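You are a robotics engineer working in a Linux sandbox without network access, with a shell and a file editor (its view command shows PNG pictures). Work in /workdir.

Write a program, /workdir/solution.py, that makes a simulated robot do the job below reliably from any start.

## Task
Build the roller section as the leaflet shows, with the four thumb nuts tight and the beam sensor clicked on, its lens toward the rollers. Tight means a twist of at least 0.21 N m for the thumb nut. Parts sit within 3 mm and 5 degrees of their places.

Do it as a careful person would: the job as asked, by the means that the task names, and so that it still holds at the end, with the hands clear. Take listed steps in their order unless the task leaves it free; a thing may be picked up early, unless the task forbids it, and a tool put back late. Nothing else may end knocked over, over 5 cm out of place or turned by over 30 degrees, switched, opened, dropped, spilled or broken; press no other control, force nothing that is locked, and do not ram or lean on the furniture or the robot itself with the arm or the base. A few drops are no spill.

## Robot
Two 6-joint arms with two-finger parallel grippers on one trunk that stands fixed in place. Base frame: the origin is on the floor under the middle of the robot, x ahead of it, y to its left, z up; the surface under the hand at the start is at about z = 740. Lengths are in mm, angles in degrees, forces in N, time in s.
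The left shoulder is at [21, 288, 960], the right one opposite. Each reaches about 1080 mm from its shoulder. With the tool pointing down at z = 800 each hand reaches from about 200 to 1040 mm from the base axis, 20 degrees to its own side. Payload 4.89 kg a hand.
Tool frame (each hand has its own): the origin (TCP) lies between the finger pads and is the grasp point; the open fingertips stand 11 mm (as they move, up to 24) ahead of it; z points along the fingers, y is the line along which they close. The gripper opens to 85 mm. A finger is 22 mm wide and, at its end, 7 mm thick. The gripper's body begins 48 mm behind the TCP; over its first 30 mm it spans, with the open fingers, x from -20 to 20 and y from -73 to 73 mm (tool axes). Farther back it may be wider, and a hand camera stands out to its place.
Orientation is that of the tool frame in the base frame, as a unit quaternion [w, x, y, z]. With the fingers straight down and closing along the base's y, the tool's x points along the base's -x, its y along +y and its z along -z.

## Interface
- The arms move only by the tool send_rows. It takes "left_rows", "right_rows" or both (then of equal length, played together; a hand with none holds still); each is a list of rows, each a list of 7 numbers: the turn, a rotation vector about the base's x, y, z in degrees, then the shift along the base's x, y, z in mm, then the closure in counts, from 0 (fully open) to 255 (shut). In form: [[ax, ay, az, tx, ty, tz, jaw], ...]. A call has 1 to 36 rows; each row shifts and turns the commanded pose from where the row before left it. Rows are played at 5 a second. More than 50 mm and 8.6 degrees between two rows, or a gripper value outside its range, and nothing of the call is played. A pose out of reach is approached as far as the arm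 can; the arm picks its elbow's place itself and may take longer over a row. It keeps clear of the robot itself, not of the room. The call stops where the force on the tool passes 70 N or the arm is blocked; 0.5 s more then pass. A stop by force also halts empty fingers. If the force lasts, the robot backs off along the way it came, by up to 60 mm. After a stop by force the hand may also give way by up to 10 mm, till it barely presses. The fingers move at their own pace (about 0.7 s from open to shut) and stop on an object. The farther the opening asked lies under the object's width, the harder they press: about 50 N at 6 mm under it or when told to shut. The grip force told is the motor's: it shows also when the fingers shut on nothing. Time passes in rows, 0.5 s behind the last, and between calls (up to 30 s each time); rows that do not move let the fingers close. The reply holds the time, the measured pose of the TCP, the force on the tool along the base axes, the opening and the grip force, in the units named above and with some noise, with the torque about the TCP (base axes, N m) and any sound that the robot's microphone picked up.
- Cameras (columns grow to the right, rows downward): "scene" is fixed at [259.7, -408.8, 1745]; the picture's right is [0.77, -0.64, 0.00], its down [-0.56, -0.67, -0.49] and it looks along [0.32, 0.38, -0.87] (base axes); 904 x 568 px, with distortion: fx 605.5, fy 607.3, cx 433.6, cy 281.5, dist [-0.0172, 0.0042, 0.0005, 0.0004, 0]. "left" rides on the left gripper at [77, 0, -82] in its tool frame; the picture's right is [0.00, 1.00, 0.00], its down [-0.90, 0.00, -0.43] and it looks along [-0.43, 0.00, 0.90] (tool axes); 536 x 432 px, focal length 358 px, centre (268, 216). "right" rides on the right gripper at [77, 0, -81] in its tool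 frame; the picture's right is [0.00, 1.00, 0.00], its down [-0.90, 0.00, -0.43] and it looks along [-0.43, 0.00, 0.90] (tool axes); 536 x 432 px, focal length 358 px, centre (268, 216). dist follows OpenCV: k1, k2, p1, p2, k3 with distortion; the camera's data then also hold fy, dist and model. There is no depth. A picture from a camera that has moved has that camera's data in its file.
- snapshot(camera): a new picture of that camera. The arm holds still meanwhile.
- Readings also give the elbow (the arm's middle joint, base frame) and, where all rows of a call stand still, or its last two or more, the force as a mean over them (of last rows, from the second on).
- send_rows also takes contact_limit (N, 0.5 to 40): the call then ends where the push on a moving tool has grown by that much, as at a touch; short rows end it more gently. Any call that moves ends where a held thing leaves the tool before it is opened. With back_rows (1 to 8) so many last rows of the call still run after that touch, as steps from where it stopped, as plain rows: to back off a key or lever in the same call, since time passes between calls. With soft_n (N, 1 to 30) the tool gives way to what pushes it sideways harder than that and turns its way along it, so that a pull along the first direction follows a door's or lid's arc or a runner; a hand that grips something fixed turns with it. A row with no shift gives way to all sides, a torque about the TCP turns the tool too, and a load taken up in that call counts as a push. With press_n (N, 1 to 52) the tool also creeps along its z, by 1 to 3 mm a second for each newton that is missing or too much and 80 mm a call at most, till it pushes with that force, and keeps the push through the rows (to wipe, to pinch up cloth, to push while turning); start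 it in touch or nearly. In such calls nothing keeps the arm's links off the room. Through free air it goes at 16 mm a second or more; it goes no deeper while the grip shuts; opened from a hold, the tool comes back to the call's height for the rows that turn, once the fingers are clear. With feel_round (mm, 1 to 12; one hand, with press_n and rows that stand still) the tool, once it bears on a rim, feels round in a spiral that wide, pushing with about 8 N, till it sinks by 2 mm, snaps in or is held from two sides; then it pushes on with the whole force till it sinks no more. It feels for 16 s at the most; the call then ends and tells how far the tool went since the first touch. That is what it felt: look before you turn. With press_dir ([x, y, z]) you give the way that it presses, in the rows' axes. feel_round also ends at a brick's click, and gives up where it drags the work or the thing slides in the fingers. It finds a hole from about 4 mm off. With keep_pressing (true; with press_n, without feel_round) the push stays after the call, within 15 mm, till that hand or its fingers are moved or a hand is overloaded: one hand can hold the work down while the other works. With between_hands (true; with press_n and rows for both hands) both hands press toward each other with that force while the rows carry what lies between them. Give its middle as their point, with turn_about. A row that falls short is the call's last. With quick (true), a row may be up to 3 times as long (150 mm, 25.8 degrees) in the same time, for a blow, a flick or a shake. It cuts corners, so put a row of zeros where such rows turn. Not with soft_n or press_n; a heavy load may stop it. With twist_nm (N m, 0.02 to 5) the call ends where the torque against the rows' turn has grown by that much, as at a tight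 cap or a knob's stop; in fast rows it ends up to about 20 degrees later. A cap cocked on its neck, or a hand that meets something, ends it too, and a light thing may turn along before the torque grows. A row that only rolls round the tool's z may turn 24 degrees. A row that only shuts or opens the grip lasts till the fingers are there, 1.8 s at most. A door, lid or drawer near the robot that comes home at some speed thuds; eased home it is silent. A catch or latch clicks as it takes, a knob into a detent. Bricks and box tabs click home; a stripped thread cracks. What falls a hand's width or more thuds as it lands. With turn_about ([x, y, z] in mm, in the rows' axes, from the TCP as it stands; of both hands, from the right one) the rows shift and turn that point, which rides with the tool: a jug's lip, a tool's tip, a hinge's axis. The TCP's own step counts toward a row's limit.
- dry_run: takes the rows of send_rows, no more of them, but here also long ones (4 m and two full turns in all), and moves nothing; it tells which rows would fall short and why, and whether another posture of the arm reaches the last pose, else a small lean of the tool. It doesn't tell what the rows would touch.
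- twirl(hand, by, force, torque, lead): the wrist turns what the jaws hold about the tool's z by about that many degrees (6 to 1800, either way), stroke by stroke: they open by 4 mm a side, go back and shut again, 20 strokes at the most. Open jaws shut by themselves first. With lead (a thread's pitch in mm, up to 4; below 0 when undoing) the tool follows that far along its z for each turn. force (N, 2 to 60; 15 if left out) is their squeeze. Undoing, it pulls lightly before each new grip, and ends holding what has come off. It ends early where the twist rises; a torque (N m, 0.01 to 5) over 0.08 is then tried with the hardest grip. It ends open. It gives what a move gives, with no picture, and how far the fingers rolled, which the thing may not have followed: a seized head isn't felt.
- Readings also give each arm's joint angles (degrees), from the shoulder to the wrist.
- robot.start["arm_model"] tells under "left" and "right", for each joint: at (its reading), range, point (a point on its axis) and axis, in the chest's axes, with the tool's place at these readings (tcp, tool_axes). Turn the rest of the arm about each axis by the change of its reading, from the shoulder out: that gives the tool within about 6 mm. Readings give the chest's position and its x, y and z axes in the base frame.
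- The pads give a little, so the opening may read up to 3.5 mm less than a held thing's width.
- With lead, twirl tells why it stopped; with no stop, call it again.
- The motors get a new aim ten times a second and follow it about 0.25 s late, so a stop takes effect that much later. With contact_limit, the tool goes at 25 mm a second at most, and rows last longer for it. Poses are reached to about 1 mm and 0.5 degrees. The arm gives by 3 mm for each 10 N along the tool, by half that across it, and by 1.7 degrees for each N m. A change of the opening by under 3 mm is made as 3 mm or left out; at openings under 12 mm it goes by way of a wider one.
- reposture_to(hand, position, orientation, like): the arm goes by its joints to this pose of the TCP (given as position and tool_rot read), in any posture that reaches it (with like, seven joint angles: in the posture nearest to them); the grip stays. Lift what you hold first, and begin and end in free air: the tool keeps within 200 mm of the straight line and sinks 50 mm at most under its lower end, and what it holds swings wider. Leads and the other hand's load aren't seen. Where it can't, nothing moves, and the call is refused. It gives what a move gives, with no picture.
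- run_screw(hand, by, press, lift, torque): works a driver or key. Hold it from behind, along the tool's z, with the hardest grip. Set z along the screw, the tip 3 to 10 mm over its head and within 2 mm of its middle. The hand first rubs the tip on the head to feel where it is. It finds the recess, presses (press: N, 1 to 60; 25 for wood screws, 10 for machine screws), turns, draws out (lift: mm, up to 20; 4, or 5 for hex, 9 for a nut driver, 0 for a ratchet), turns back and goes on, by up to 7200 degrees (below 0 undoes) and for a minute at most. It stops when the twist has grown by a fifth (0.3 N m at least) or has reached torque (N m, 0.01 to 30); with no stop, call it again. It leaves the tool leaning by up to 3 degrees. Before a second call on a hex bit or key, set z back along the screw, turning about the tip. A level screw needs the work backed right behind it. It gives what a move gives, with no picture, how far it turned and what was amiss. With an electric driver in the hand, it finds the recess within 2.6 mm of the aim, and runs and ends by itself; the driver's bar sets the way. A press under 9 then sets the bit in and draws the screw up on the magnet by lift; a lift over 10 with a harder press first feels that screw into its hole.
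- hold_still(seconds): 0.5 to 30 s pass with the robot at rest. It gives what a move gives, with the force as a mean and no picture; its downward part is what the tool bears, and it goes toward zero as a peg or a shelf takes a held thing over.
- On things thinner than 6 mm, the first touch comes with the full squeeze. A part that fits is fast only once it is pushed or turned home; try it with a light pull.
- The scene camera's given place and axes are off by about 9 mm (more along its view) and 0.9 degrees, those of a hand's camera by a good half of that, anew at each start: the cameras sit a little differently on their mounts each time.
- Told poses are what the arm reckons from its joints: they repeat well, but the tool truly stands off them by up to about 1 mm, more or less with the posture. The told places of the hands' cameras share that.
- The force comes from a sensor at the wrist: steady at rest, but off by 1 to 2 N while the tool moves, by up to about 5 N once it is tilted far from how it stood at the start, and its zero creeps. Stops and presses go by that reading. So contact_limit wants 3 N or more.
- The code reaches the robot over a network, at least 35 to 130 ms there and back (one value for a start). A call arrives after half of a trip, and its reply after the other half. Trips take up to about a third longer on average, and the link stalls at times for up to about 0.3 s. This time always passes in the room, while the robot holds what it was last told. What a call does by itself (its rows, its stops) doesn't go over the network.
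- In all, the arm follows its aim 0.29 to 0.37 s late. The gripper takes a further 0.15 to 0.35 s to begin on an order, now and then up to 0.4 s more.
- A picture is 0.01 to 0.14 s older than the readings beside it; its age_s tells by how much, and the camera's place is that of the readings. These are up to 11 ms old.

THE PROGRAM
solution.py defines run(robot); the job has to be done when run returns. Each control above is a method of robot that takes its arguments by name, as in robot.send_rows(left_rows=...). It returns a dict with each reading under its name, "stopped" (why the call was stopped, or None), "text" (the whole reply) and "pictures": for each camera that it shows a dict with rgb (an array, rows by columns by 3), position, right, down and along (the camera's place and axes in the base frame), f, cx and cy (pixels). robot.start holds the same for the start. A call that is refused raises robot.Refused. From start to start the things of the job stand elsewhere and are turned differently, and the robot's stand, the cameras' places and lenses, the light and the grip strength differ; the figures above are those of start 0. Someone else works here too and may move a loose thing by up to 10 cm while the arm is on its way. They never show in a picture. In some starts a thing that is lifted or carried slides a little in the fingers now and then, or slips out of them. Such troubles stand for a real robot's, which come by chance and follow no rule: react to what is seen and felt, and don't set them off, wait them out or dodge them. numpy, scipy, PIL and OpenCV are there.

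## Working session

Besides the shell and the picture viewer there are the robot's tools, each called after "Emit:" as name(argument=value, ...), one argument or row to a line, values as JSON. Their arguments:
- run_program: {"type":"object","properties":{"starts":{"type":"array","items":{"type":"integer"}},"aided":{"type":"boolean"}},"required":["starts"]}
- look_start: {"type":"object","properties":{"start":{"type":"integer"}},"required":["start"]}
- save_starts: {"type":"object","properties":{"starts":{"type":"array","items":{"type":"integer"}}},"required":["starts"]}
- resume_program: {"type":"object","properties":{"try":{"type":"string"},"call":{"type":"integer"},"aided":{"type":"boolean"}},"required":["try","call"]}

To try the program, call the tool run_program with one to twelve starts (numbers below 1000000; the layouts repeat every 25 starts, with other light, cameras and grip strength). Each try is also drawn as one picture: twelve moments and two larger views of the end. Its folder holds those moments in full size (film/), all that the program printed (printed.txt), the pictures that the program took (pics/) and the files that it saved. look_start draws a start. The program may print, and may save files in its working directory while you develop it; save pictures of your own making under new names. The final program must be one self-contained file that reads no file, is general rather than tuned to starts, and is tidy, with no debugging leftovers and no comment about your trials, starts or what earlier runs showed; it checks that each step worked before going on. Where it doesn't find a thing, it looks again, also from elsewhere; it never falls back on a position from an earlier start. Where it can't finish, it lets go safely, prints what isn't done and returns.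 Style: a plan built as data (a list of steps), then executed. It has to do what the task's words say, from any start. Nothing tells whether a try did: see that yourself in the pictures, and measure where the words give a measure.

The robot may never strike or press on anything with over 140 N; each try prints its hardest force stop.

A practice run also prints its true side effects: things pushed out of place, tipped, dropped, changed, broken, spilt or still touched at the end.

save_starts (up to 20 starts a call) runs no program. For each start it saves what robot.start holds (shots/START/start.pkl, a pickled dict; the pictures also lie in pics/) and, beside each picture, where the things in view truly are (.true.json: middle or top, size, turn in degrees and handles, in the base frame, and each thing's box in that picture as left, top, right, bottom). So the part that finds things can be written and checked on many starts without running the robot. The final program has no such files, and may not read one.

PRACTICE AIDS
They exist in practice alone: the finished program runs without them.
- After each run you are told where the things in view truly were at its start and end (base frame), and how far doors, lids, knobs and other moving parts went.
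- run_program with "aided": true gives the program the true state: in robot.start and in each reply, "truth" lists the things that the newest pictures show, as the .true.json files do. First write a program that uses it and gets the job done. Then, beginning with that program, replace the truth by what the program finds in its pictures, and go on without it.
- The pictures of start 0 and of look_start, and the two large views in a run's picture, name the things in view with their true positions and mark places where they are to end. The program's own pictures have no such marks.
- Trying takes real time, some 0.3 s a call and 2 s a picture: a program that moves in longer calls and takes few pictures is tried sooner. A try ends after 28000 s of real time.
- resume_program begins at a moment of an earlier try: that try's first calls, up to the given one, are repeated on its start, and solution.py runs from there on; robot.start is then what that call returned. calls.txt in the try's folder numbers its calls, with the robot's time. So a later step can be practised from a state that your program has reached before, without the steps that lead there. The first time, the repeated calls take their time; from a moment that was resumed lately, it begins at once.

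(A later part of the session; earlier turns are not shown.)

View /workdir/view/a.png

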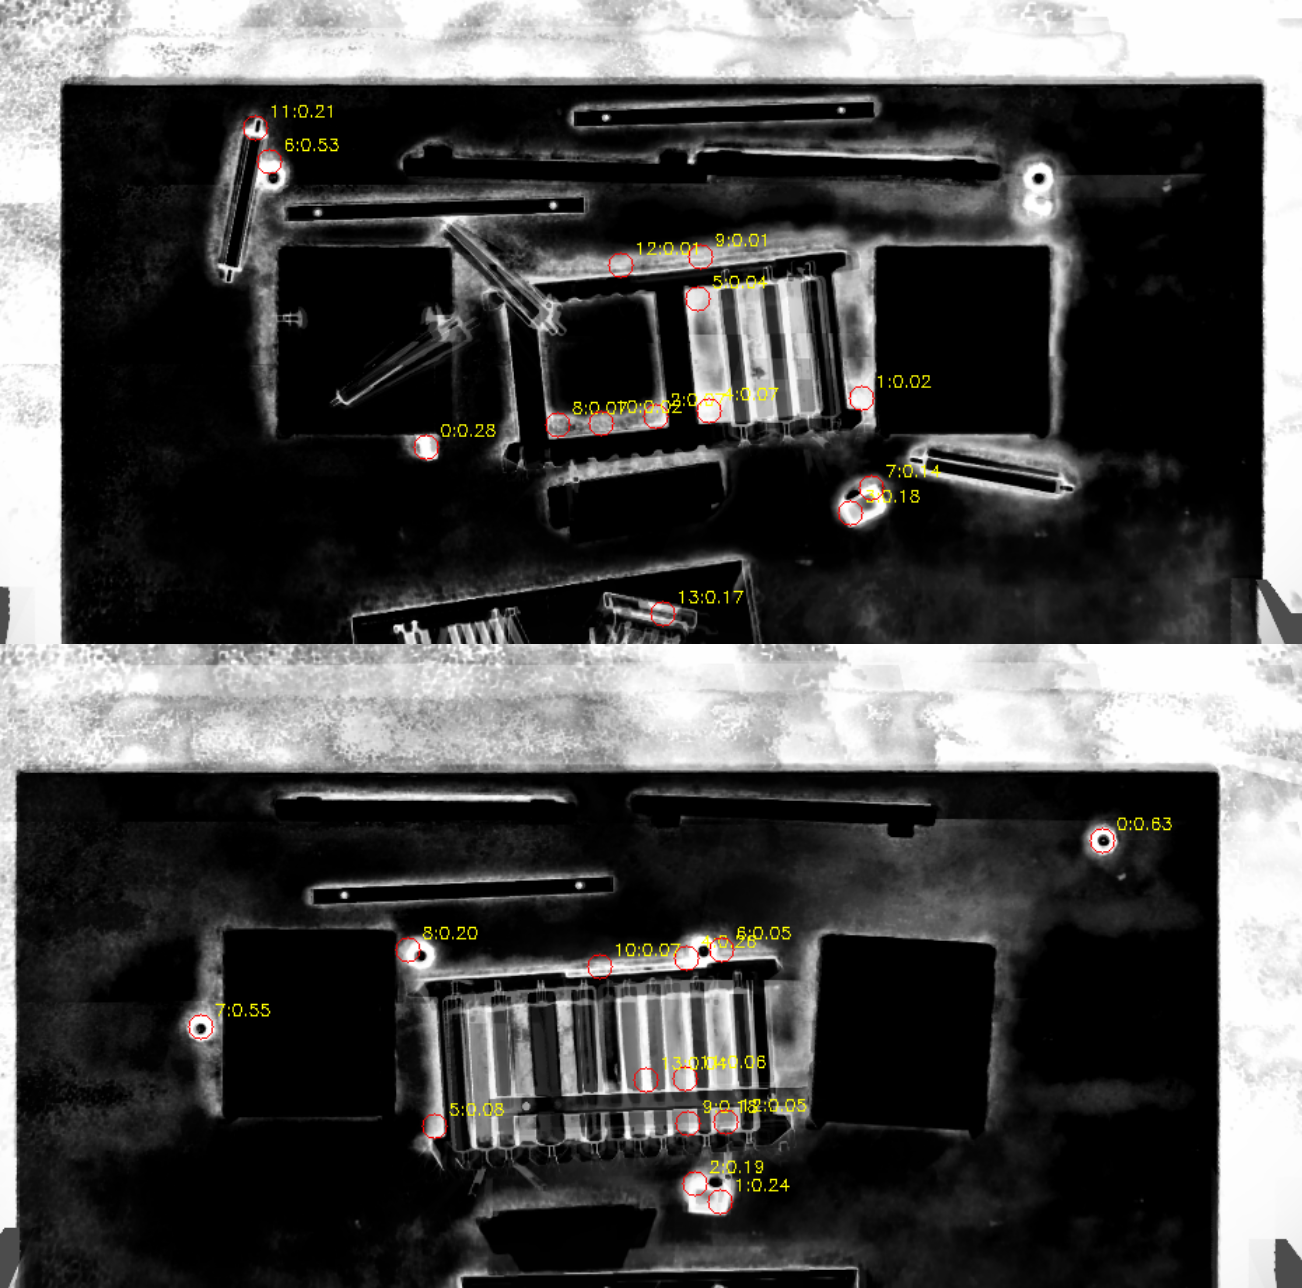

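```bash
cd /workdir/dev; wc -l src/*; cat src/10_head.py src/20_shapes.py src/25_parts.py
```

```text
   81 src/10_head.py
  153 src/20_shapes.py
   73 src/25_parts.py
  224 src/30_view.py
  316 src/35_find.py
  188 src/40_hand.py
  275 src/50_plan.py
  145 src/60_cell.py
  320 src/70_work.py
  134 src/80_job.py
 1909 total
"""Builds the roller section of the leaflet with two arms and their hand cameras.

Lengths are in mm, angles in degrees, forces in N. A pose is a 4 x 4 matrix.
"""
import itertools
import math
from collections import namedtuple
from functools import cached_property, lru_cache

import cv2
import numpy as np
from scipy.spatial import cKDTree
from scipy.spatial.transform import Rotation

X, Y, Z = np.eye(3)


# ------------------------------------------------------------------------------------ poses

def pose(turn=None, at=(0, 0, 0)):
    result = np.eye(4)
    if turn is not None:
        result[:3, :3] = turn
    result[:3, 3] = at
    return result


def shift(x=0.0, y=0.0, z=0.0):
    return pose(at=(x, y, z))


def turn(axis, degrees=1.0):
    return pose(Rotation.from_rotvec(np.asarray(axis, float) * degrees, degrees=True).as_matrix())


def inverse(p):
    return pose(p[:3, :3].T, -p[:3, :3].T @ p[:3, 3])


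def apply(p, points):
    return np.asarray(points, float) @ p[:3, :3].T + p[:3, 3]


def moved(p, by):
    """The pose p shifted along the base axes."""
    return pose(p[:3, :3], p[:3, 3] + by)


def turn_vector(matrix):
    return Rotation.from_matrix(matrix[:3, :3]).as_rotvec(degrees=True)


def nudged(p, step):
    """The pose p shifted and turned along its own axes by six small amounts."""
    return p @ pose(turn(step[3:])[:3, :3], step[:3])


def offset(start, end):
    """The six amounts by which start has to be nudged to become end."""
    between = inverse(start) @ end
    return np.r_[between[:3, 3], turn_vector(between)]


def heading(vector):
    return math.degrees(math.atan2(vector[1], vector[0]))


def unit(vector):
    return vector / (np.linalg.norm(vector, axis=-1, keepdims=True) + 1e-12)


def flat(x, y, z, yaw):
    return shift(x, y, z) @ turn(Z, yaw)


def spaced(low, high, step):
    return np.linspace(low, high, math.ceil((high - low) / step) + 1)


def ramp(values, low, high):
    return np.clip((values - low) / (high - low), 0, 1)


# ------------------------------------------------------------------------------------ shapes

class Solid:
    """A convex prism: a counter-clockwise polygon in the plane across an axis, drawn along it."""

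    def __init__(self, polygon, axis, low, high, round_=False, edged=True):
        a, b, along = np.roll(np.eye(3), -(axis + 1), 0)
        polygon = np.asarray(polygon, float)
        ring = polygon[:, :1] * a + polygon[:, 1:] * b
        sides = unit(np.cross(np.roll(ring, -1, 0) - ring, along))
        self.planes = np.vstack([np.c_[sides, -(sides * ring).sum(1)], np.r_[-along, low], np.r_[along, -high]])
        self.corners = np.vstack([ring + low * along, ring + high * along])
        self.barrel = (ring.mean(0), along, np.linalg.norm(ring[0] - ring.mean(0)), low, high) if round_ else None
        self.edges = []
        for i, (p, q) in enumerate(zip(ring, np.roll(ring, -1, 0)) if edged else ()):
            self.edges += [(p + h * along, q + h * along, sides[i], s * along) for h, s in ((low, -1), (high, 1))]
            if not round_:
                self.edges.append((p + low * along, p + high * along, sides[i], sides[i - 1]))


def box(x, y, z, edged=True):
    return Solid([(x[0], y[0]), (x[1], y[0]), (x[1], y[1]), (x[0], y[1])], 2, *z, edged=edged)


def circle(middle, radius, count=20):
    angles = np.arange(count) * 2 * math.pi / count
    return np.asarray(middle, float) + radius * np.c_[np.cos(angles), np.sin(angles)]


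def cylinder(middle, radius, axis, low, high):
    return Solid(circle(middle, radius), axis, low, high, round_=True)


def mark(polygon, axis, level, facing):
    """The edges of a hole or a patch on a face."""
    a, b, along = np.roll(np.eye(3), -(axis + 1), 0)
    ring = np.asarray(polygon, float) @ np.array([a, b]) + level * along
    return [(p, q, facing * along, facing * along) for p, q in zip(ring, np.roll(ring, -1, 0))]


class Shape:
    """A union of solids, with points along its edges and points at which it shines."""

    def __init__(self, solids, marks=(), spacing=3.0, shiny=()):
        self.solids, self.spacing, self.shiny = solids, spacing, np.reshape(shiny, (-1, 3))
        self.corners = np.vstack([s.corners for s in solids])
        self.low, self.high = self.corners.min(0), self.corners.max(0)
        self.long = self.high[0] > 40
        self.spheres = [(s.corners.mean(0), np.linalg.norm(s.corners - s.corners.mean(0), axis=1).max())
                        for s in solids]
        rows = [self.dotted(*edge) for s in solids for edge in s.edges]
        dots = np.vstack(rows) if rows else np.zeros((0, 12))
        across = unit(dots[:, 6:9] - dots[:, 9:12])
        rise = unit(dots[:, 6:9] + dots[:, 9:12])
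        buried = np.any([self.depth(dots[:, :3] + 0.3 * way) > -0.02 for way in (across, -across, rise)], 0)
        self.dots = np.vstack([dots[~buried]] + [self.dotted(*edge) for edge in marks])

    @cached_property
    def filling(self):
        """Points throughout the shape, out to its faces."""
        points = np.array(list(itertools.product(*(spaced(*span, 4) for span in zip(self.low, self.high)))))
        return points[self.depth(points) > -0.3]

    def dotted(self, p, q, face, other_face):
        count = max(1, int(np.linalg.norm(q - p) / self.spacing))
        points = p + ((np.arange(count) + 0.5) / count)[:, None] * (q - p)
        return np.c_[points, np.tile(np.r_[unit(q - p), face, other_face], (count, 1))]

    def depth(self, points, within=np.inf):
        """How deep the points lie in the shape; outside, about minus their distance."""
        best = np.full(len(points), -min(within, 1e3))
        for solid, (middle, radius) in zip(self.solids, self.spheres):
            near = np.flatnonzero(((points - middle) ** 2).sum(1) < (radius + within) ** 2)
            if len(near):
                inside = -(points[near] @ solid.planes[:, :3].T + solid.planes[:, 3]).max(1)
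                best[near] = np.maximum(best[near], inside)
        return best

    def hides(self, eye, points, shrink=0.25):
        """Which of the points cannot be seen from the eye."""
        hidden = np.zeros(len(points), bool)
        rays = points - eye
        ways = unit(rays)
        for solid, (middle, radius) in zip(self.solids, self.spheres):
            to_middle = middle - eye
            near = np.flatnonzero(to_middle @ to_middle - (ways @ to_middle) ** 2 < (radius + abs(shrink)) ** 2)
            if len(near):
                slope = rays[near] @ solid.planes[:, :3].T + 1e-9
                meet = -(solid.planes[:, :3] @ eye + solid.planes[:, 3] + shrink) / slope
                enter = np.where(slope < 0, meet, 0).max(1)
                leave = np.where(slope > 0, meet, 1).min(1)
                hidden[near] |= enter < leave
        return hidden

    def outline(self, eye):
        """Visible edge points, their directions and, for those on a silhouette, the way out of it."""
        rows = [self.dots]
        for solid in self.solids:
            if solid.barrel and solid.edges:
                middle, along, radius, low, high = solid.barrel
                toward = eye - middle - along * ((eye - middle) @ along)
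                share = radius / max(np.linalg.norm(toward), radius * 1.01)
                for side in (-1, 1):
                    out = share * unit(toward) + side * math.sqrt(1 - share ** 2) * np.cross(along, unit(toward))
                    foot = middle + radius * out
                    rows.append(self.dotted(foot + low * along, foot + high * along,
                                            out + unit(toward), out - unit(toward)))
        dots = np.vstack(rows)
        facing = np.stack([((eye - dots[:, :3]) * dots[:, k:k + 3]).sum(1) > 0 for k in (6, 9)])
        dots, rim = dots[facing.any(0)], (facing.sum(0) == 1)[facing.any(0)]
        seen = ~self.hides(eye, dots[:, :3])
        return dots[seen, :3], dots[seen, 3:6], ((dots[:, 6:9] + dots[:, 9:12]) * rim[:, None])[seen]


FIXTURES = ('frame', 'tray', 'leaflet')


class Body:
    """A shape at a pose."""

    def __init__(self, kind, at, shape=None):
        self.kind, self.pose, self.shape = kind, at, shape or SHAPES[kind]
        self.loose, self.trust = kind not in FIXTURES, 1.0

    @property
    def at(self):
        return self.pose[:3, 3]

    @property
    def radius(self):
        """How far the body extends from its origin, as seen from above."""
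        return np.linalg.norm(self.shape.corners @ self.pose[:2, :3].T, axis=1).max()

    def hides(self, eye, points, shrink=0.25):
        back = inverse(self.pose)
        return self.shape.hides(apply(back, eye), apply(back, points), shrink)

    def draw_top(self, heights, corner, cell=1.0):
        """Raises a map of heights, whose first cell lies at corner, to the body's top."""
        back = inverse(self.pose)
        for solid in self.shape.solids:
            spots = (apply(self.pose, solid.corners)[:, :2] - corner) / cell
            i, j = np.maximum(np.ceil(spots.min(0)), 0).astype(int)
            k, m = np.minimum(np.floor(spots.max(0)) + 1, heights.shape).astype(int)
            if i < k and j < m:
                x, y = corner[0] + cell * np.arange(i, k)[:, None], corner[1] + cell * np.arange(j, m)
                top, bottom = np.inf, -np.inf
                for a, b, c, d in solid.planes @ back:
                    level = -(a * x + b * y + d) / (c if abs(c) > 1e-6 else 1e-6)
                    top, bottom = (top, np.maximum(bottom, level)) if c < -1e-6 else (np.minimum(top, level), bottom)
                np.maximum(heights[i:k, j:m], np.where(top > bottom, top, -np.inf), out=heights[i:k, j:m])


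# ------------------------------------------------------------------------------------ the parts
# The frame's x runs from the sensor's end to the end stop, its y toward the sensor's side, and
# its origin lies on the table. Every other part has its origin in its middle and x along itself.

TABLE = 740.0
SLOTS = [-147.0 + 42 * i for i in range(8)]
SIDE_Y, SIDE_TOP, SLOT_FLOOR = 84.5, 46.0, 32.0
STUD_X, STUD_TOP = 126.0, 97.4
STOP_X, STOP_FLOOR = 174.0, 16.0
PEG_X, PEG_TOP = -177.0, 58.0
LENS = [(0, 13, 6), (0, 13, 9), (-3, 13, 7), (3, 13, 7)]


def frame_shape():
    solids = []
    gaps = [(x - 4.3, x + 4.3) for x in SLOTS] + [(STOP_X - 3.45, STOP_X + 3.45)]
    ends = [-190] + [x for gap in gaps for x in gap] + [190]
    for y in (-SIDE_Y, SIDE_Y):
        across = (y - 8, y + 8)
        solids.append(box((-190, 190), across, (4, STOP_FLOOR)))
        solids.append(box((-190, gaps[-1][0]), across, (STOP_FLOOR, SLOT_FLOOR)))
        for a, b in zip(ends[::2], ends[1::2]):
            cut_a, cut_b = (2 if abs(x) < 190 else 0.01 for x in (a, b))
            tooth = [(STOP_FLOOR, a), (SIDE_TOP - cut_a, a), (SIDE_TOP, a + cut_a),
                     (SIDE_TOP, b - cut_b), (SIDE_TOP - cut_b, b), (STOP_FLOOR, b)]
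            solids.append(Solid(tooth, 1, *across))
        solids += [cylinder((x, y), radius, 2, *z) for x in (-STUD_X, STUD_X)
                   for radius, z in ((3, (SIDE_TOP, STUD_TOP - 1.5)), (2.1, (STUD_TOP - 1.5, STUD_TOP)))]
    solids += [box((x - 15, x + 15), (8 - SIDE_Y, SIDE_Y - 8), (4, 12)) for x in (-160, 0, 160)]
    solids.append(box((PEG_X - 4, PEG_X + 4), (SIDE_Y - 4, SIDE_Y + 4), (SIDE_TOP, PEG_TOP)))
    return Shape(solids, spacing=4.0)


def roller_shape():
    steps = ((12.5, 71.3), (10.4, 75), (4, 88.5))
    return Shape([cylinder((0, 0), radius, 0, -half, half) for radius, half in steps], spacing=2.0,
                 shiny=[(side * x, 0, 0) for x in (80, 82, 84, 86) for side in (-1, 1)])


def holes(level):
    return [edge for x in (-STUD_X, STUD_X) for edge in mark(circle((x, 0), 3.8), 2, level, 1)]


def nut_shape():
    corners = circle((0, 0), 1, 16) * np.tile([12.4, 14.0], 8)[:, None]
    lobes = [Solid(corners[(i + np.array([0, 1, 2, 8, 9, 10])) % 16], 2, -3.3, 7) for i in (0, 2, 4, 6)]
    brass = [edge for radius in (5.15, 2.9) for side in (-1, 1) for edge in mark(circle((0, 0), radius), 2, 8 * side, side)]
    return Shape(lobes + [cylinder((0, 0), 7.4, 2, -7.3, -3.3)], brass, spacing=1.5,
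                 shiny=[(x, y, 8) for x, y in circle((0, 0), 4, 8)])


def sensor_shape():
    socket = mark([(-4.3, -4.3), (4.3, -4.3), (4.3, 4.3), (-4.3, 4.3)], 2, -19.5, -1)
    return Shape([box((-10.5, 10.5), (-12.5, 12.5), (-19.5, 19.5))], socket, spacing=1.5)


ROLLER_CAPS = Shape([box(x, (-9, 9), (0, 1)) for x in ((-76, -71.5), (71.5, 76))])
ROLLER_GLEAM = Shape([box((-70, 70), (-6, 6), (0, 1))])
SHAPES = {
    'frame': frame_shape(),
    'lane roller': roller_shape(),
    'brake roller': roller_shape(),
    'keeper bar': Shape([box((-160, 160), (-8, 8), (-4, 4))], holes(4)),
    'guide rail': Shape([box((-160, 160), (-8, 8), (0, 14))]
                        + [box((x - 12, x + 12), (-8, 8), (-14, 0)) for x in (-STUD_X, STUD_X)], holes(14)),
    'thumb nut': nut_shape(),
    'end stop': Shape([box((-74, 74), (-9, 9), (-27.5, 27.5)), box((-91, 91), (-3, 3), (-27.5, 16))]),
    'beam sensor': sensor_shape(),
    'tray': Shape([box((-90, 90), (-100, 100), (0, 4.5))] + [box(x, (-100, 100), (4.5, 28)) for x in ((-90, -78), (78, 90))]),
    'leaflet': Shape([Solid([(0, 0), (187, 0), (146, 258)], 0, -210, 210)], spacing=8.0),
}
```

```bash
cd /workdir/dev; cat src/30_view.py src/35_find.py
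```

```text
# ------------------------------------------------------------------------------------ pictures

def tip_lead(width):
    """How far the fingertips stand ahead of the TCP at an opening."""
    return float(np.interp(width, (0, 16, 30, 45, 60, 72, 86), (24.0, 23.9, 23.2, 21.5, 18.7, 15.6, 11.0)))


def finger_shadow(width):
    """Boxes in the tool frame that cover all of the gripper that its own camera sees."""
    inner, tip = width / 2, tip_lead(width)
    solids = []
    for side in (-1, 1):
        for half_x, thickness, z in ((11, 8, (-40, 0)), (9, 16, (-45, -12)), (20, 60, (-90, -38))):
            y = sorted((side * inner, side * (inner + thickness)))
            solids.append(box((-half_x, half_x), y, (tip + z[0], tip + z[1]), edged=False))
    return Shape(solids)


# How much a pixel looks like a kind of thing. Its light is 1 and its two tints are 0 on the bare bench.
LOOKS = {
    'bench': lambda light, red, gold: ramp(light, 0.62, 0.75) * ramp(-np.maximum(abs(red), abs(gold)), -0.09, -0.05),
    'frame': lambda light, red, gold: ramp(-red - gold, 0.27, 0.4),
    'tray': lambda light, red, gold: ramp(gold, 0.04, 0.1) * ramp(-gold, -0.4, -0.3) * ramp(-red, -0.3, -0.2),
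    'leaflet': lambda light, red, gold: ramp(0.3 * (light - 1) - red - gold, 0.04, 0.14) * ramp(light, 0.8, 0.95),
    'lane roller': lambda light, red, gold: (ramp(-red - gold, 0.04, 0.12) * ramp(red + gold, -0.45, -0.33)
                                             * ramp(light, 0.5, 0.7)),
    'brake roller': lambda light, red, gold: ramp(red, 0.15, 0.3) * ramp(gold, 0.04, 0.11) * ramp(-gold, -0.4, -0.3),
    'keeper bar': lambda light, red, gold: (ramp(0.3 * (light - 1) - red - gold, 0.06, 0.18) * ramp(light, 0.8, 1)
                                            * ramp(red + gold, -0.4, -0.3)),
    'guide rail': lambda light, red, gold: ramp(gold - 0.8 * red, 0.1, 0.22) * ramp(red, -0.25, -0.15),
    'thumb nut': lambda light, red, gold: (np.maximum(ramp(-red - gold, -0.02, 0.05), ramp(-light, -0.45, -0.3))
                                           * ramp(-light, -1.0, -0.8) * ramp(-abs(red + gold + 0.1), -0.35, -0.22)),
    'black': lambda light, red, gold: cv2.GaussianBlur(ramp(-light, -0.55, -0.25), (0, 0), 1),
    'end stop': lambda light, red, gold: ramp(red, 0.25, 0.45) * ramp(-gold, -0.14, -0.07),
    'beam sensor': lambda light, red, gold: ramp(-red, 0.16, 0.3) * ramp(gold, -0.12, -0.03),
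}


def picture_layer(method):
    """A property that is kept for the few views used last, since it is as large as a picture."""
    return property(lru_cache(6)(method))


class View:
    """A picture of a hand camera. The camera's pose is the tool's, followed by the hand's mount."""

    def __init__(self, picture, tool, width, hand):
        self.rgb = picture['rgb']
        self.f, self.centre = picture['f'], np.array([picture['cx'], picture['cy']]) - 0.5
        self.size = np.array(self.rgb.shape[1::-1])
        self.tool, self.hand = tool, hand
        self.fingers = Body('fingers', tool, finger_shadow(width))

    @property
    def camera(self):
        return self.tool @ self.hand.mount

    @property
    def eye(self):
        return self.camera[:3, 3]

    def project(self, points):
        local = apply(inverse(self.camera), points)
        return self.f * local[..., :2] / np.maximum(local[..., 2:], 1.0) + self.centre

    def bench_spots(self):
        """Where the rays through the picture's blocks of 4 x 4 pixels meet the bench."""
        pixels = np.stack(np.meshgrid(*(np.arange(1.5, size, 4) for size in self.size)), -1)
        rays = np.dstack([(pixels - self.centre) / self.f, np.ones(pixels.shape[:2])]) @ self.camera[:3, :3].T
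        return self.eye + rays * ((TABLE - self.eye[2]) / np.minimum(rays[..., 2:], -1e-3))

    @cached_property
    def uncovered(self):
        """1 where the fingers are not in the way, else 0."""
        mask = np.ones(self.size[::-1], np.uint8)
        for solid in self.fingers.shape.solids:
            corners = self.project(apply(self.tool, solid.corners)).clip(-1e4, 1e4)
            cv2.fillConvexPoly(mask, cv2.convexHull(corners.astype(np.int32)), 0)
        return cv2.erode(mask, np.ones((13, 13), np.uint8))

    @cached_property
    def bench_colour(self):
        spots, colours = self.bench_spots(), self.smooth[2::4, 2::4]
        r, g, b = np.moveaxis(colours + 1, 2, 0)
        bench = (self.uncovered[2::4, 2::4] > 0) & (abs(spots[..., 0] - 820) < 320) & (abs(spots[..., 1]) < 620)
        beige = bench & (abs(r / g - 1.13) < 0.17) & (abs(b / g - 0.84) < 0.14) & (g > 60)
        return np.median(colours[beige if beige.sum() > 100 else g > 0], 0)

    def steepness(self):
        """A weight for each pixel that falls off quickly as its ray leaves the vertical."""
        weights = unit(self.bench_spots() - self.eye)[..., 2].astype(np.float32) ** 12
        return cv2.resize(weights, tuple(self.size)) * self.uncovered

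    @picture_layer
    def smooth(self):
        return cv2.GaussianBlur(self.rgb.astype(np.float32), (0, 0), 0.7)

    @picture_layer
    def tints(self):
        """Light, red over green and green over blue, all against the colour of the bench."""
        r, g, b = (layer / level for layer, level in zip(cv2.split(self.smooth), self.bench_colour))
        most = np.maximum(np.maximum(r, g), b) + 0.08
        return (r + g + b) / 3, (r - g) / most, (g - b) / most

    @picture_layer
    def grain(self):
        """The direction of the picture's edges, as cosine and sine of twice their angle; 0 where it is plain."""
        root = np.sqrt(self.smooth + 10)
        x, y = (cv2.Sobel(root, -1, *order, scale=1 / 8) for order in ((1, 0), (0, 1)))
        xx, xy, yy = (sum(cv2.split(a * b)) for a, b in ((x, x), (x, y), (y, y)))
        return np.dstack([xx - yy, 2 * xy]) / (xx + yy + 0.4)[..., None]

    @lru_cache(6)
    def likeness(self, kind):
        return cv2.morphologyEx(LOOKS[kind](*self.tints), cv2.MORPH_CLOSE, np.ones((3, 3), np.uint8))

    def shows(self, points, others=(), border=4):
        pixels = self.project(points)
        seen = ((pixels >= border) & (pixels < self.size - 1 - border)).all(1)
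        for body, grow in [(self.fingers, 2.0)] + [(other, 1.0) for other in others if other.kind != 'tray']:
            which = np.flatnonzero(seen)
            seen[which] = ~body.hides(self.eye, points[which], -grow)
        return seen


def sample(image, pixels):
    pixels = pixels.astype(np.float32)
    return cv2.remap(image, pixels[..., 0], pixels[..., 1], cv2.INTER_LINEAR, borderMode=cv2.BORDER_REPLICATE)


class Edges:
    """Points along those edges of a body that a picture should show, to be sought in it.

    Slope tells by how many pixels each moves across its edge per mm. The three ways of seeking
    set by how many pixels it misses the picture's edge, and how clear that edge is (0 to 1).
    """

    def __init__(self, view, body, others=()):
        local, ways, outs = body.shape.outline(apply(inverse(body.pose), view.eye))
        points = apply(body.pose, local)
        pixels = view.project(points)
        along = view.project(apply(body.pose, local + 0.1 * ways)) - pixels
        keep = view.shows(points, others) & (np.linalg.norm(along, axis=1) > 0.02)
        self.view, self.body = view, body
        self.local, self.ways, self.points, self.pixels = local[keep], ways[keep], points[keep], pixels[keep]
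        self.outs, self.along = outs[keep] @ body.pose[:3, :3].T, unit(along[keep])
        self.across = self.along[:, ::-1] * (-1, 1)
        moves = [(view.project(self.points + 0.1 * axis) - self.pixels) / 0.1 for axis in (X, Y, Z)]
        self.slope = np.stack([(move * self.across).sum(1) for move in moves], 1)
        self.miss, self.weight = np.zeros((2, keep.sum()))
        self.counted = np.ones(keep.sum(), bool)
        doubled = (self.along @ (1, 1j)) ** 2
        self.lengthwise = np.abs(self.ways[:, 0]) > 0.7 if body.shape.long else (doubled * doubled.sum().conj()).real > 0

    def seek(self, image, reach, strength_of, clear):
        if not self.counted.any():
            return self
        steps = np.arange(-reach - 1.0, reach + 1.01, 0.5)
        lines = self.pixels[:, None] + steps[None, :, None] * self.across[:, None]
        profile = sum(sample(image, lines + s * self.along[:, None]) for s in (-1, 0, 1)) / 3
        strength = strength_of(profile[:, 2:] - profile[:, :-2]) / clear
        peak = (strength[:, 1:-1] >= strength[:, :-2]) & (strength[:, 1:-1] > strength[:, 2:])
        merit = np.minimum(strength[:, 1:-1], 3) * peak * np.exp(-0.8 * (steps[2:-2] / reach) ** 2)
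        best = merit.argmax(1) + 1
        before, top, after = (strength[np.arange(len(best)), best + k] for k in (-1, 0, 1))
        self.miss = steps[best + 1] + 0.25 * np.clip((before - after) / (before - 2 * top + after - 1e-9), -1, 1)
        self.weight = np.clip(top - 0.25, 0, 1) * (merit.max(1) > 0) * self.counted
        return self

    def by_colour(self, reach):
        """Seeks the silhouette where the body's colour ends."""
        outward = np.sign((self.slope * self.outs).sum(1))
        self.counted = outward != 0
        return self.seek(self.view.likeness(self.body.kind), reach, lambda change: -change * outward[:, None], 0.12)

    def by_contrast(self, reach):
        """Seeks the nearest clear edge. Edges that blur into a neighbour are left out."""
        i, j = cKDTree(self.pixels).query_pairs(5.0, output_type='ndarray').T
        gap = np.abs(((self.pixels[i] - self.pixels[j]) * self.across[i]).sum(1))
        close = (gap > 0.6) & (gap < 2.4) & (np.abs((self.along[i] * self.along[j]).sum(1)) > 0.97)
        self.counted[i[close]] = self.counted[j[close]] = False
        return self.seek(self.view.smooth, reach, lambda change: np.linalg.norm(change, axis=2), 16.0)

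    def ends(self):
        """For each end of a long body, or for all of a small one: its edge points and its shiny points."""
        shape = self.body.shape
        for end in (-1, 1) if shape.long else (0,):
            group, shiny = (end * points[:, 0] >= 0.76 * abs(end) * shape.high[0] for points in (self.local, shape.shiny))
            if group.sum() > 15:
                yield group, shape.shiny[shiny]

    def by_pattern(self, reach):
        """Seeks the pattern of each end as a whole."""
        shifts = np.array(list(itertools.product(range(-reach, reach + 1), repeat=2)))
        for group, shiny in self.ends():
            fits = self.agreement(group, shifts)
            spots = self.view.project(apply(self.body.pose, shiny))
            dullness = ramp(-sample(self.view.tints[0], spots[:, None] + shifts), -1.0, -0.5).mean(0)
            best = (fits - 0.2 * dullness - 0.05 * ((shifts / reach) ** 2).sum(1)).argmax()
            self.miss[group], self.weight[group] = self.across[group] @ shifts[best], ramp(fits[best], 0.1, 0.4)
        return self

    def agreement(self, group, shifts):
        """How well the picture's edges run along those of a group of points, at each shift."""
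        u, v = self.across[group].T
        grain = sample(self.view.grain, self.pixels[group, None] + shifts)
        fits = (grain * np.c_[u * u - v * v, 2 * u * v][:, None]).sum(2)
        lengthwise = self.lengthwise[group]
        return sum(fits[part].sum(0) / (part.sum() + 1) for part in (lengthwise, ~lengthwise)) / 2

    def equations(self, axes, softness):
        """Weighted rows that tie a nudge of the pose 'axes' to the misses."""
        slope, arm = self.slope @ axes[:3, :3], apply(inverse(axes), self.points)
        weight = np.sqrt(self.weight / (1 + (self.miss / softness) ** 2))
        return np.c_[slope, np.radians(np.cross(arm, slope))] * weight[:, None], self.miss * weight


def rounds(way, *reaches):
    return tuple((way, reach) for reach in reaches)


FINE = rounds(Edges.by_contrast, 3, 2, 2)


# ------------------------------------------------------------------------------------ finding things

BENCH, COARSE_CELL = np.array([(380.0, -760.0), (1240.0, 760.0)]), 5

# A stance is a way to rest on the bench: a pose, and how far a thing may be off it along and
# about the base axes, if it lies along x.
LYING, LEANING = np.array([10, 10, 0.5, 0.2, 0.2, 30]), np.array([10, 10, 6, 0.01, 4, 10])
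ROLLER_STANCES = [(shift(z=17), LEANING), (shift(z=12.5), LYING), (shift(z=24), LYING), (shift(z=20.5), LEANING / 2)]
SENSOR_STANCES = [(shift(z=11) @ turn(Y, 90), LYING), (shift(z=20), LYING),
                  (shift(z=13) @ turn(Y, 90) @ turn(Z, 90), LYING)]

# Per kind: how many there are, their stances, the level and the headings at which they are
# sought, and the rounds by which a fit closes in from a first guess.
Search = namedtuple('Search', 'count stances level yaws coarse')
BY_COLOUR, BY_PATTERN = rounds(Edges.by_colour, 16, 10, 6, 4), rounds(Edges.by_pattern, 14, 8, 4)
SEARCH = {
    'frame': Search(1, [(shift(), LYING)], 25, (0, 180), BY_COLOUR),
    'keeper bar': Search(2, [(shift(z=4), LYING)], 6, (0, 180), BY_COLOUR[1:]),
    'guide rail': Search(2, [(shift(z=14), LYING)], 22, (0, 180), BY_COLOUR),
    'end stop': Search(1, [(shift(z=28), LYING)], 28, (0, 180), rounds(Edges.by_colour, 30, 22) + BY_COLOUR),
    'beam sensor': Search(1, SENSOR_STANCES, 11, (0, 180), BY_COLOUR),
    'leaflet': Search(1, [(shift(), LYING)], 1, (-135, -45), BY_COLOUR),
    'thumb nut': Search(4, [(shift(z=8), LYING)], 13, (0, 1), BY_PATTERN[1:]),
    'brake roller': Search(1, ROLLER_STANCES, 17, (0, 180), BY_PATTERN),
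    'lane roller': Search(7, ROLLER_STANCES, 17, (0, 180), BY_PATTERN),
    'tray': Search(2, [(shift(), LYING), (turn(Z, 90), LYING)], 10, (0, 180), BY_COLOUR),
}
PARTS = [kind for kind in SEARCH if kind not in FIXTURES]
LIKELY, BELIEVED, SURE = 0.33, 0.38, 0.52

# Bare steel has no colour of its own. Per cue: a look, where a roller shows it, how high, and a weight.
LANE_CUES = (('lane roller', SHAPES['lane roller'], 3, 0.5), ('black', ROLLER_CAPS, 6, 1.0),
             ('keeper bar', ROLLER_GLEAM, 7, 1.0))


def chart(views, kind, level, cell):
    """A map, on a level, of how much each spot looks like the kind. Steep looks count most."""
    size = tuple(int(n) for n in (BENCH[1] - BENCH[0])[::-1] / cell)
    to_base = np.array([[0, cell, BENCH[0, 0]], [cell, 0, BENCH[0, 1]], [0, 0, level], [0, 0, 1]])
    total, weight = np.zeros((2, size[1], size[0]), np.float32)
    for view in views:
        lens = np.array([[view.f, 0, view.centre[0]], [0, view.f, view.centre[1]], [0, 0, 1]])
        warp = lens @ inverse(view.camera)[:3] @ to_base
        steepness = view.steepness()
        for layer, image in ((total, view.likeness(kind) * steepness), (weight, steepness)):
            layer += cv2.warpPerspective(image, warp, size, flags=cv2.INTER_LINEAR | cv2.WARP_INVERSE_MAP)
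    return (total + 0.3e-3) / (weight + 1e-3)


def stencil(body, level, cell):
    """Weights that are positive on the body, as seen from above, and negative around it.

    What stands high above the level is left out, for it shifts with the viewpoint.
    """
    def distance_to(cells):
        return cv2.distanceTransform((~cells).astype(np.uint8), cv2.DIST_L2, 3) * cell / 3

    half = int((body.radius + 14) / cell)
    heights = np.full((6 * half + 3,) * 2, -np.inf)
    body.draw_top(heights, np.full(2, -(half + 1 / 3) * cell), cell / 3)
    inside = np.isfinite(heights) & (heights < level + 60)
    around = (distance_to(np.isfinite(heights)) > 3) & (distance_to(inside) < 11)
    weights = inside / inside.sum() - around / around.sum()
    return 9 * cv2.resize(weights, (2 * half + 1,) * 2, interpolation=cv2.INTER_AREA).astype(np.float32)


def turned(weights, yaw):
    return cv2.warpAffine(weights, cv2.getRotationMatrix2D((len(weights) // 2,) * 2, yaw, 1), weights.shape)


def covered(bodies, size, area, cell):
    """The cells of a map that the bodies cover."""
    heights = np.full(size, -np.inf)
    for body in bodies:
        body.draw_top(heights, area[0], cell)
    return np.isfinite(heights)


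def spot(views, kind, known, rest=None, raised=0.0):
    """Guesses, the best first, of where a thing of the kind lies: as usual, or else turned by rest and raised."""
    search = SEARCH[kind]
    model = Body(kind, search.stances[0][0] if rest is None else rest)
    cell = 1.5 if model.radius < 40 else 2.5
    taken = [body for body in known if body.kind not in ('frame', 'tray')]
    cues = []
    for look, shape, rise, weight in LANE_CUES if kind == 'lane roller' else [(kind, model.shape, 0, 1.0)]:
        looks = chart(views, look, TABLE + search.level + rise + raised, cell)
        looks[covered(taken, looks.shape, BENCH, cell) & (look != 'black')] = 0.3
        cues.append((looks, weight * stencil(Body(kind, model.pose, shape), search.level, cell)))
    best, best_yaw = np.zeros((2, *looks.shape), np.float32)
    for yaw in np.arange(*search.yaws, min(15.0, math.degrees(6 / model.radius))):
        score = sum(cv2.filter2D(looks, -1, turned(weights, yaw)) for looks, weights in cues)
        best_yaw[score > best] = yaw
        np.maximum(best, score, out=best)
    while best.max() > 0.2:
        peak = np.unravel_index(best.argmax(), best.shape)
        place = flat(*(BENCH[0] + cell * np.array(peak)), TABLE, best_yaw[peak])
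        yield place
        taken = covered([Body(kind, place @ model.pose)], best.shape, BENCH, cell)
        taken[peak] = True
        best[cv2.dilate(taken.astype(np.uint8), np.ones((5, 5), np.uint8)) > 0] = 0


def fit(body, views, leeway, others=(), schedule=FINE):
    """Moves the body till its edges lie on those in the pictures.

    Leeway tells how far it may be off at first, along and about its own axes.
    """
    first, stiffness = body.pose, 1 / np.square(leeway)
    for way, reach in schedule:
        matrix, pull = np.diag(stiffness), -stiffness * offset(first, body.pose)
        for view in views:
            rows, misses = way(Edges(view, body, others), reach).equations(body.pose, reach / 4)
            matrix, pull = matrix + rows.T @ rows / 4, pull + rows.T @ misses / 4
        body.pose = nudged(body.pose, np.linalg.solve(matrix, pull))


def in_own_axes(leeway, rest):
    """The leeway along and about the axes of a body that is turned by rest."""
    return (np.reshape(leeway, (2, 3)) @ np.abs(rest[:3, :3]).round()).ravel()


def belief(body, views, others=()):
    """How well the pictures bear out the body's edges and the pattern of its ends (0 to 1)."""
    hits, counts = np.zeros((2, 3))
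    for view in views:
        edges = Edges(view, body, others).by_contrast(2)
        good = edges.weight * (np.abs(edges.miss) < 0.6 + 0.5 * np.linalg.norm(edges.slope, axis=1))
        for i, group in enumerate((edges.lengthwise, ~edges.lengthwise)):
            hits[i], counts[i] = hits[i] + good[group].sum(), counts[i] + edges.counted[group].sum()
        for group, _ in edges.ends():
            hits[2] += edges.agreement(group, np.zeros((1, 2)))[0] * group.sum()
            counts[2] += group.sum()
    along, across, pattern = hits / (counts + 3)
    return float(math.sqrt(along * across) + pattern) / 2 if counts[2] else math.sqrt(along * across)


def support(body, views, others=()):
    """The share of the body's visible edges that the pictures show, or None if hardly any are visible."""
    hits = []
    for view in views:
        edges = Edges(view, body, others).by_contrast(2)
        hits += list((edges.weight * (np.abs(edges.miss) < 0.8 + 0.3 * np.linalg.norm(edges.slope, axis=1)))[edges.counted])
    return float(np.mean(hits)) if len(hits) > 20 else None


def best_views(body, views, count=3):
    """The pictures that show most of the body, from near by and from above."""
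    points = apply(body.pose, body.shape.corners)
    worth = np.array([view.shows(points).mean() * unit(view.eye - body.at)[2] ** 2 / np.linalg.norm(view.eye - body.at)
                      for view in views])
    return [views[i] for i in np.argsort(-worth)[:count] if worth[i] > 0.3 * worth.max()]


def near(body, bodies, within=20.0):
    return [other for other in bodies
            if other is not body and np.linalg.norm(other.at - body.at) < body.radius + other.radius + within]


def clash(body, other):
    """Whether two bodies would stand in each other."""
    inner = np.outer(np.linspace(-0.8, 0.8, 17), body.shape.high * X) + (body.shape.low + body.shape.high) / 2
    if 'tray' in (body.kind, other.kind):
        return not (body.loose or other.loose) and np.linalg.norm(body.at - other.at) < 170
    return (other.shape.depth(apply(inverse(other.pose) @ body.pose, inner), 0) > 0).mean() > 0.1


def best_stance(kind, place, views, known):
    """The body that explains a guess best."""
    tries = []
    for rest, leeway in SEARCH[kind].stances:
        body = Body(kind, place @ rest)
        own, others = best_views(body, views), near(body, known)
        fit(body, own, in_own_axes(leeway, rest), others, SEARCH[kind].coarse + FINE)
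        body.trust = belief(body, own, others) - 0.005 * leeway[2]
        tries.append(body)
        if tries[0].trust < 0.1 and kind.endswith('roller'):
            break
    return max(tries, key=lambda body: body.trust)


def find(views, kind, count, known, least=BELIEVED):
    """Up to count things of the kind that the pictures show, besides the known bodies."""
    guesses, found = [], []
    for place in itertools.islice(spot(views, kind, known), count + (16 if kind == 'lane roller' else 6)):
        for slide in (0, -18, 18) if kind.endswith('roller') else (0,):
            guesses.append(best_stance(kind, place @ shift(slide), views, known))
            if guesses[-1].trust > SURE or guesses[-1].trust < 0.15 and not slide:
                break
        found = []
        for body in sorted(guesses, key=lambda guess: -guess.trust):
            if body.trust > least and not any(clash(body, other) for other in near(body, known + found)):
                found.append(body)
        if len(found) >= count and found[count - 1].trust > SURE:
            break
    return found[:count]


def rolled(*angles):
    return [turn(X, angle) for angle in angles]


# The ways up in which a part may land when it falls, in groups that look alike from above.
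TUMBLES = {
    'lane roller': [rolled(0)],
    'brake roller': [rolled(0)],
    'keeper bar': [rolled(0, 90)],
    'guide rail': [rolled(0, 90, -90, 180)],
    'end stop': [rolled(0, 180, 20, -20), rolled(90, -90, 65, -65, 115, -115)],
    'thumb nut': [rolled(0, 180) + [turn(Z, yaw) @ roll for yaw in range(0, 360, 30) for roll in rolled(45, 90, 135)]],
    'beam sensor': [[pose(rest[:3, :3]) for rest, _ in SENSOR_STANCES]],
}
FALLEN = np.array([10, 10, 6, 8, 5, 15])


def settled(kind, place, rest, heights):
    """A part that is turned by rest, as it comes to lie at a place on a map of heights."""
    shape = SHAPES[kind]
    at = place @ rest @ shift(*-np.median(shape.filling, 0))
    points = apply(at, shape.filling)
    cells = (points[:, :2] - BENCH[0]).round().astype(int)
    rises = heights.take(np.ravel_multi_index(cells.T, heights.shape, 'clip')) - points[:, 2]
    slopes = np.linspace(-0.5, 0.5, 41) * shape.long
    needs = (rises - np.outer(slopes, shape.filling[:, 0])).max(1)
    best = (needs + np.abs(slopes)).argmin()
    return Body(kind, moved(place @ turn(Y, -math.degrees(math.atan(slopes[best]))) @ inverse(place) @ at, needs[best] * Z))


def find_fallen(views, kind, known):
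    """The best guess at a part of the kind that may lie any way up and on anything."""
    heights = np.full((BENCH[1] - BENCH[0]).astype(int), TABLE, np.float32)
    for body in known:
        body.draw_top(heights, BENCH[0])
    heights, guesses = cv2.erode(heights, np.ones((8, 8), np.uint8)), []
    for rests, raised in itertools.product(TUMBLES[kind], (0, 20, 45)):
        for place in itertools.islice(spot(views, kind, known, rests[0], raised), 8 if kind == 'lane roller' else 3):
            for rest in rests:
                body = settled(kind, place, rest, heights)
                if abs(body.at[2] - TABLE - SEARCH[kind].level - raised) < 25:
                    own, others = best_views(body, views), near(body, known)
                    leeway = FALLEN * (1, 1, 1, 1e-3 if kind.endswith('roller') else 1, 1, 1)
                    fit(body, own, in_own_axes(leeway, rest), others, SEARCH[kind].coarse + FINE)
                    body.trust = belief(body, own, others)
                    guesses += [] if any(clash(body, other) for other in others) else [body]
    return max(guesses, key=lambda guess: guess.trust, default=None)


def right_way_round(frame, views):
    """The frame's pose, turned end for end if the peg and the deep slots show it so."""
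    def agreement(at):
        hits = []
        for view in views:
            edges = Edges(view, Body('frame', at)).by_contrast(2)
            telling = (np.abs(np.abs(edges.local[:, 0]) - STOP_X) < 8) & (edges.local[:, 2] > STOP_FLOOR + 1)
            hits += list((edges.weight * (np.abs(edges.miss) < 1))[telling])
        return np.mean(hits or [0])
    return max((frame.pose, frame.pose @ turn(Z, 180)), key=agreement)


def lens_evidence(sensor, views):
    """Above 0 if the pictures show red where a pose of the sensor puts its lens, below 0 if they do not."""
    total, spots = 0.0, apply(sensor, LENS)
    for view in views:
        toward = view.eye - spots.mean(0)
        size = sensor[:3, 1] @ toward * view.f / (toward @ toward)
        if size > 0.25 and view.shows(spots).all():
            total += (size - 0.2) * (2 * ramp(sample(view.tints[1], view.project(spots)[None]), 0.1, 0.3).mean() - 1)
    return total


def orient(sensor, views):
    """Turns the sensor, a plain box but for its lens, to have that where the pictures show it."""
    flips = ((shift(), 0.1), (turn(X, 180), 0.05), (turn(Y, 180), 0), (turn(Z, 180), 0))
    sensor.pose = sensor.pose @ max(flips, key=lambda flip: lens_evidence(sensor.pose @ flip[0], views) + flip[1])[0]


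def bench_top(views, bodies, cell=COARSE_CELL):
    """A map of the cells where the bench top is bare, or would be without the loose bodies."""
    bare = (chart(views, 'bench', TABLE, cell) > 0.7).astype(np.uint8)
    labels = cv2.connectedComponents(cv2.morphologyEx(bare, cv2.MORPH_OPEN, np.ones((5, 5))))[1]
    middle = labels[:, labels.shape[1] // 6:-labels.shape[1] // 6]
    top = np.isin(labels, middle[middle > 0])
    rows, columns = np.flatnonzero(top.mean(1) > 0.2), np.flatnonzero(top.mean(0) > 0.4)
    under = covered([body for body in bodies if body.loose], top.shape, BENCH, cell).astype(np.uint8)
    result = np.zeros_like(under)
    window = np.s_[rows[0]:rows[-1], columns[0]:columns[-1]]
    result[window] = (top | cv2.dilate(under, np.ones((9, 9), np.uint8)))[window]
    return cv2.morphologyEx(result, cv2.MORPH_CLOSE, np.ones((3, 3)))


def calibrate(hand, views, frame):
    """Finds how the hand's camera really sits, from pictures of the frame taken from many sides.

    The unknowns are the frame's pose, the camera's mount and a little play of the arm at each picture.
    """
    told, standing = [view.tool for view in views], frame.pose
    count = 12 + 6 * len(views)
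    for way, reach in rounds(Edges.by_colour, 20, 14, 10, 7, 5, 4) + rounds(Edges.by_contrast, 3, 3, 2, 2, 2):
        play = np.repeat((0.05, 0.01) if reach > 3 else (0.3, 0.03), 3)
        leeway = np.r_[30, 30, 0.03, 0.01, 0.01, 30, 5, 5, 5, 0.6, 0.6, 0.6, np.tile(play, len(views))]
        strayed = [offset(standing, frame.pose), offset(MOUNT, hand.mount)]
        strayed += [offset(tool, view.tool) for tool, view in zip(told, views)]
        matrix, pull = np.diag(leeway ** -2), -np.concatenate(strayed) / leeway ** 2
        for i, view in enumerate(views):
            edges = way(Edges(view, frame), reach)
            (own, misses), (mount, _), (arm, _) = (edges.equations(axes, reach / 4)
                                                   for axes in (frame.pose, view.camera, view.tool))
            rows = np.zeros((len(misses), count))
            rows[:, :12], rows[:, 12 + 6 * i:18 + 6 * i] = np.c_[own, -mount], -arm
            matrix, pull = matrix + rows.T @ rows, pull + rows.T @ misses
        steps = np.linalg.solve(matrix, pull).reshape(-1, 6)
        frame.pose, hand.mount = nudged(frame.pose, steps[0]), nudged(hand.mount, steps[1])
        for view, step in zip(views, steps[2:]):
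            view.tool = nudged(view.tool, step)
```

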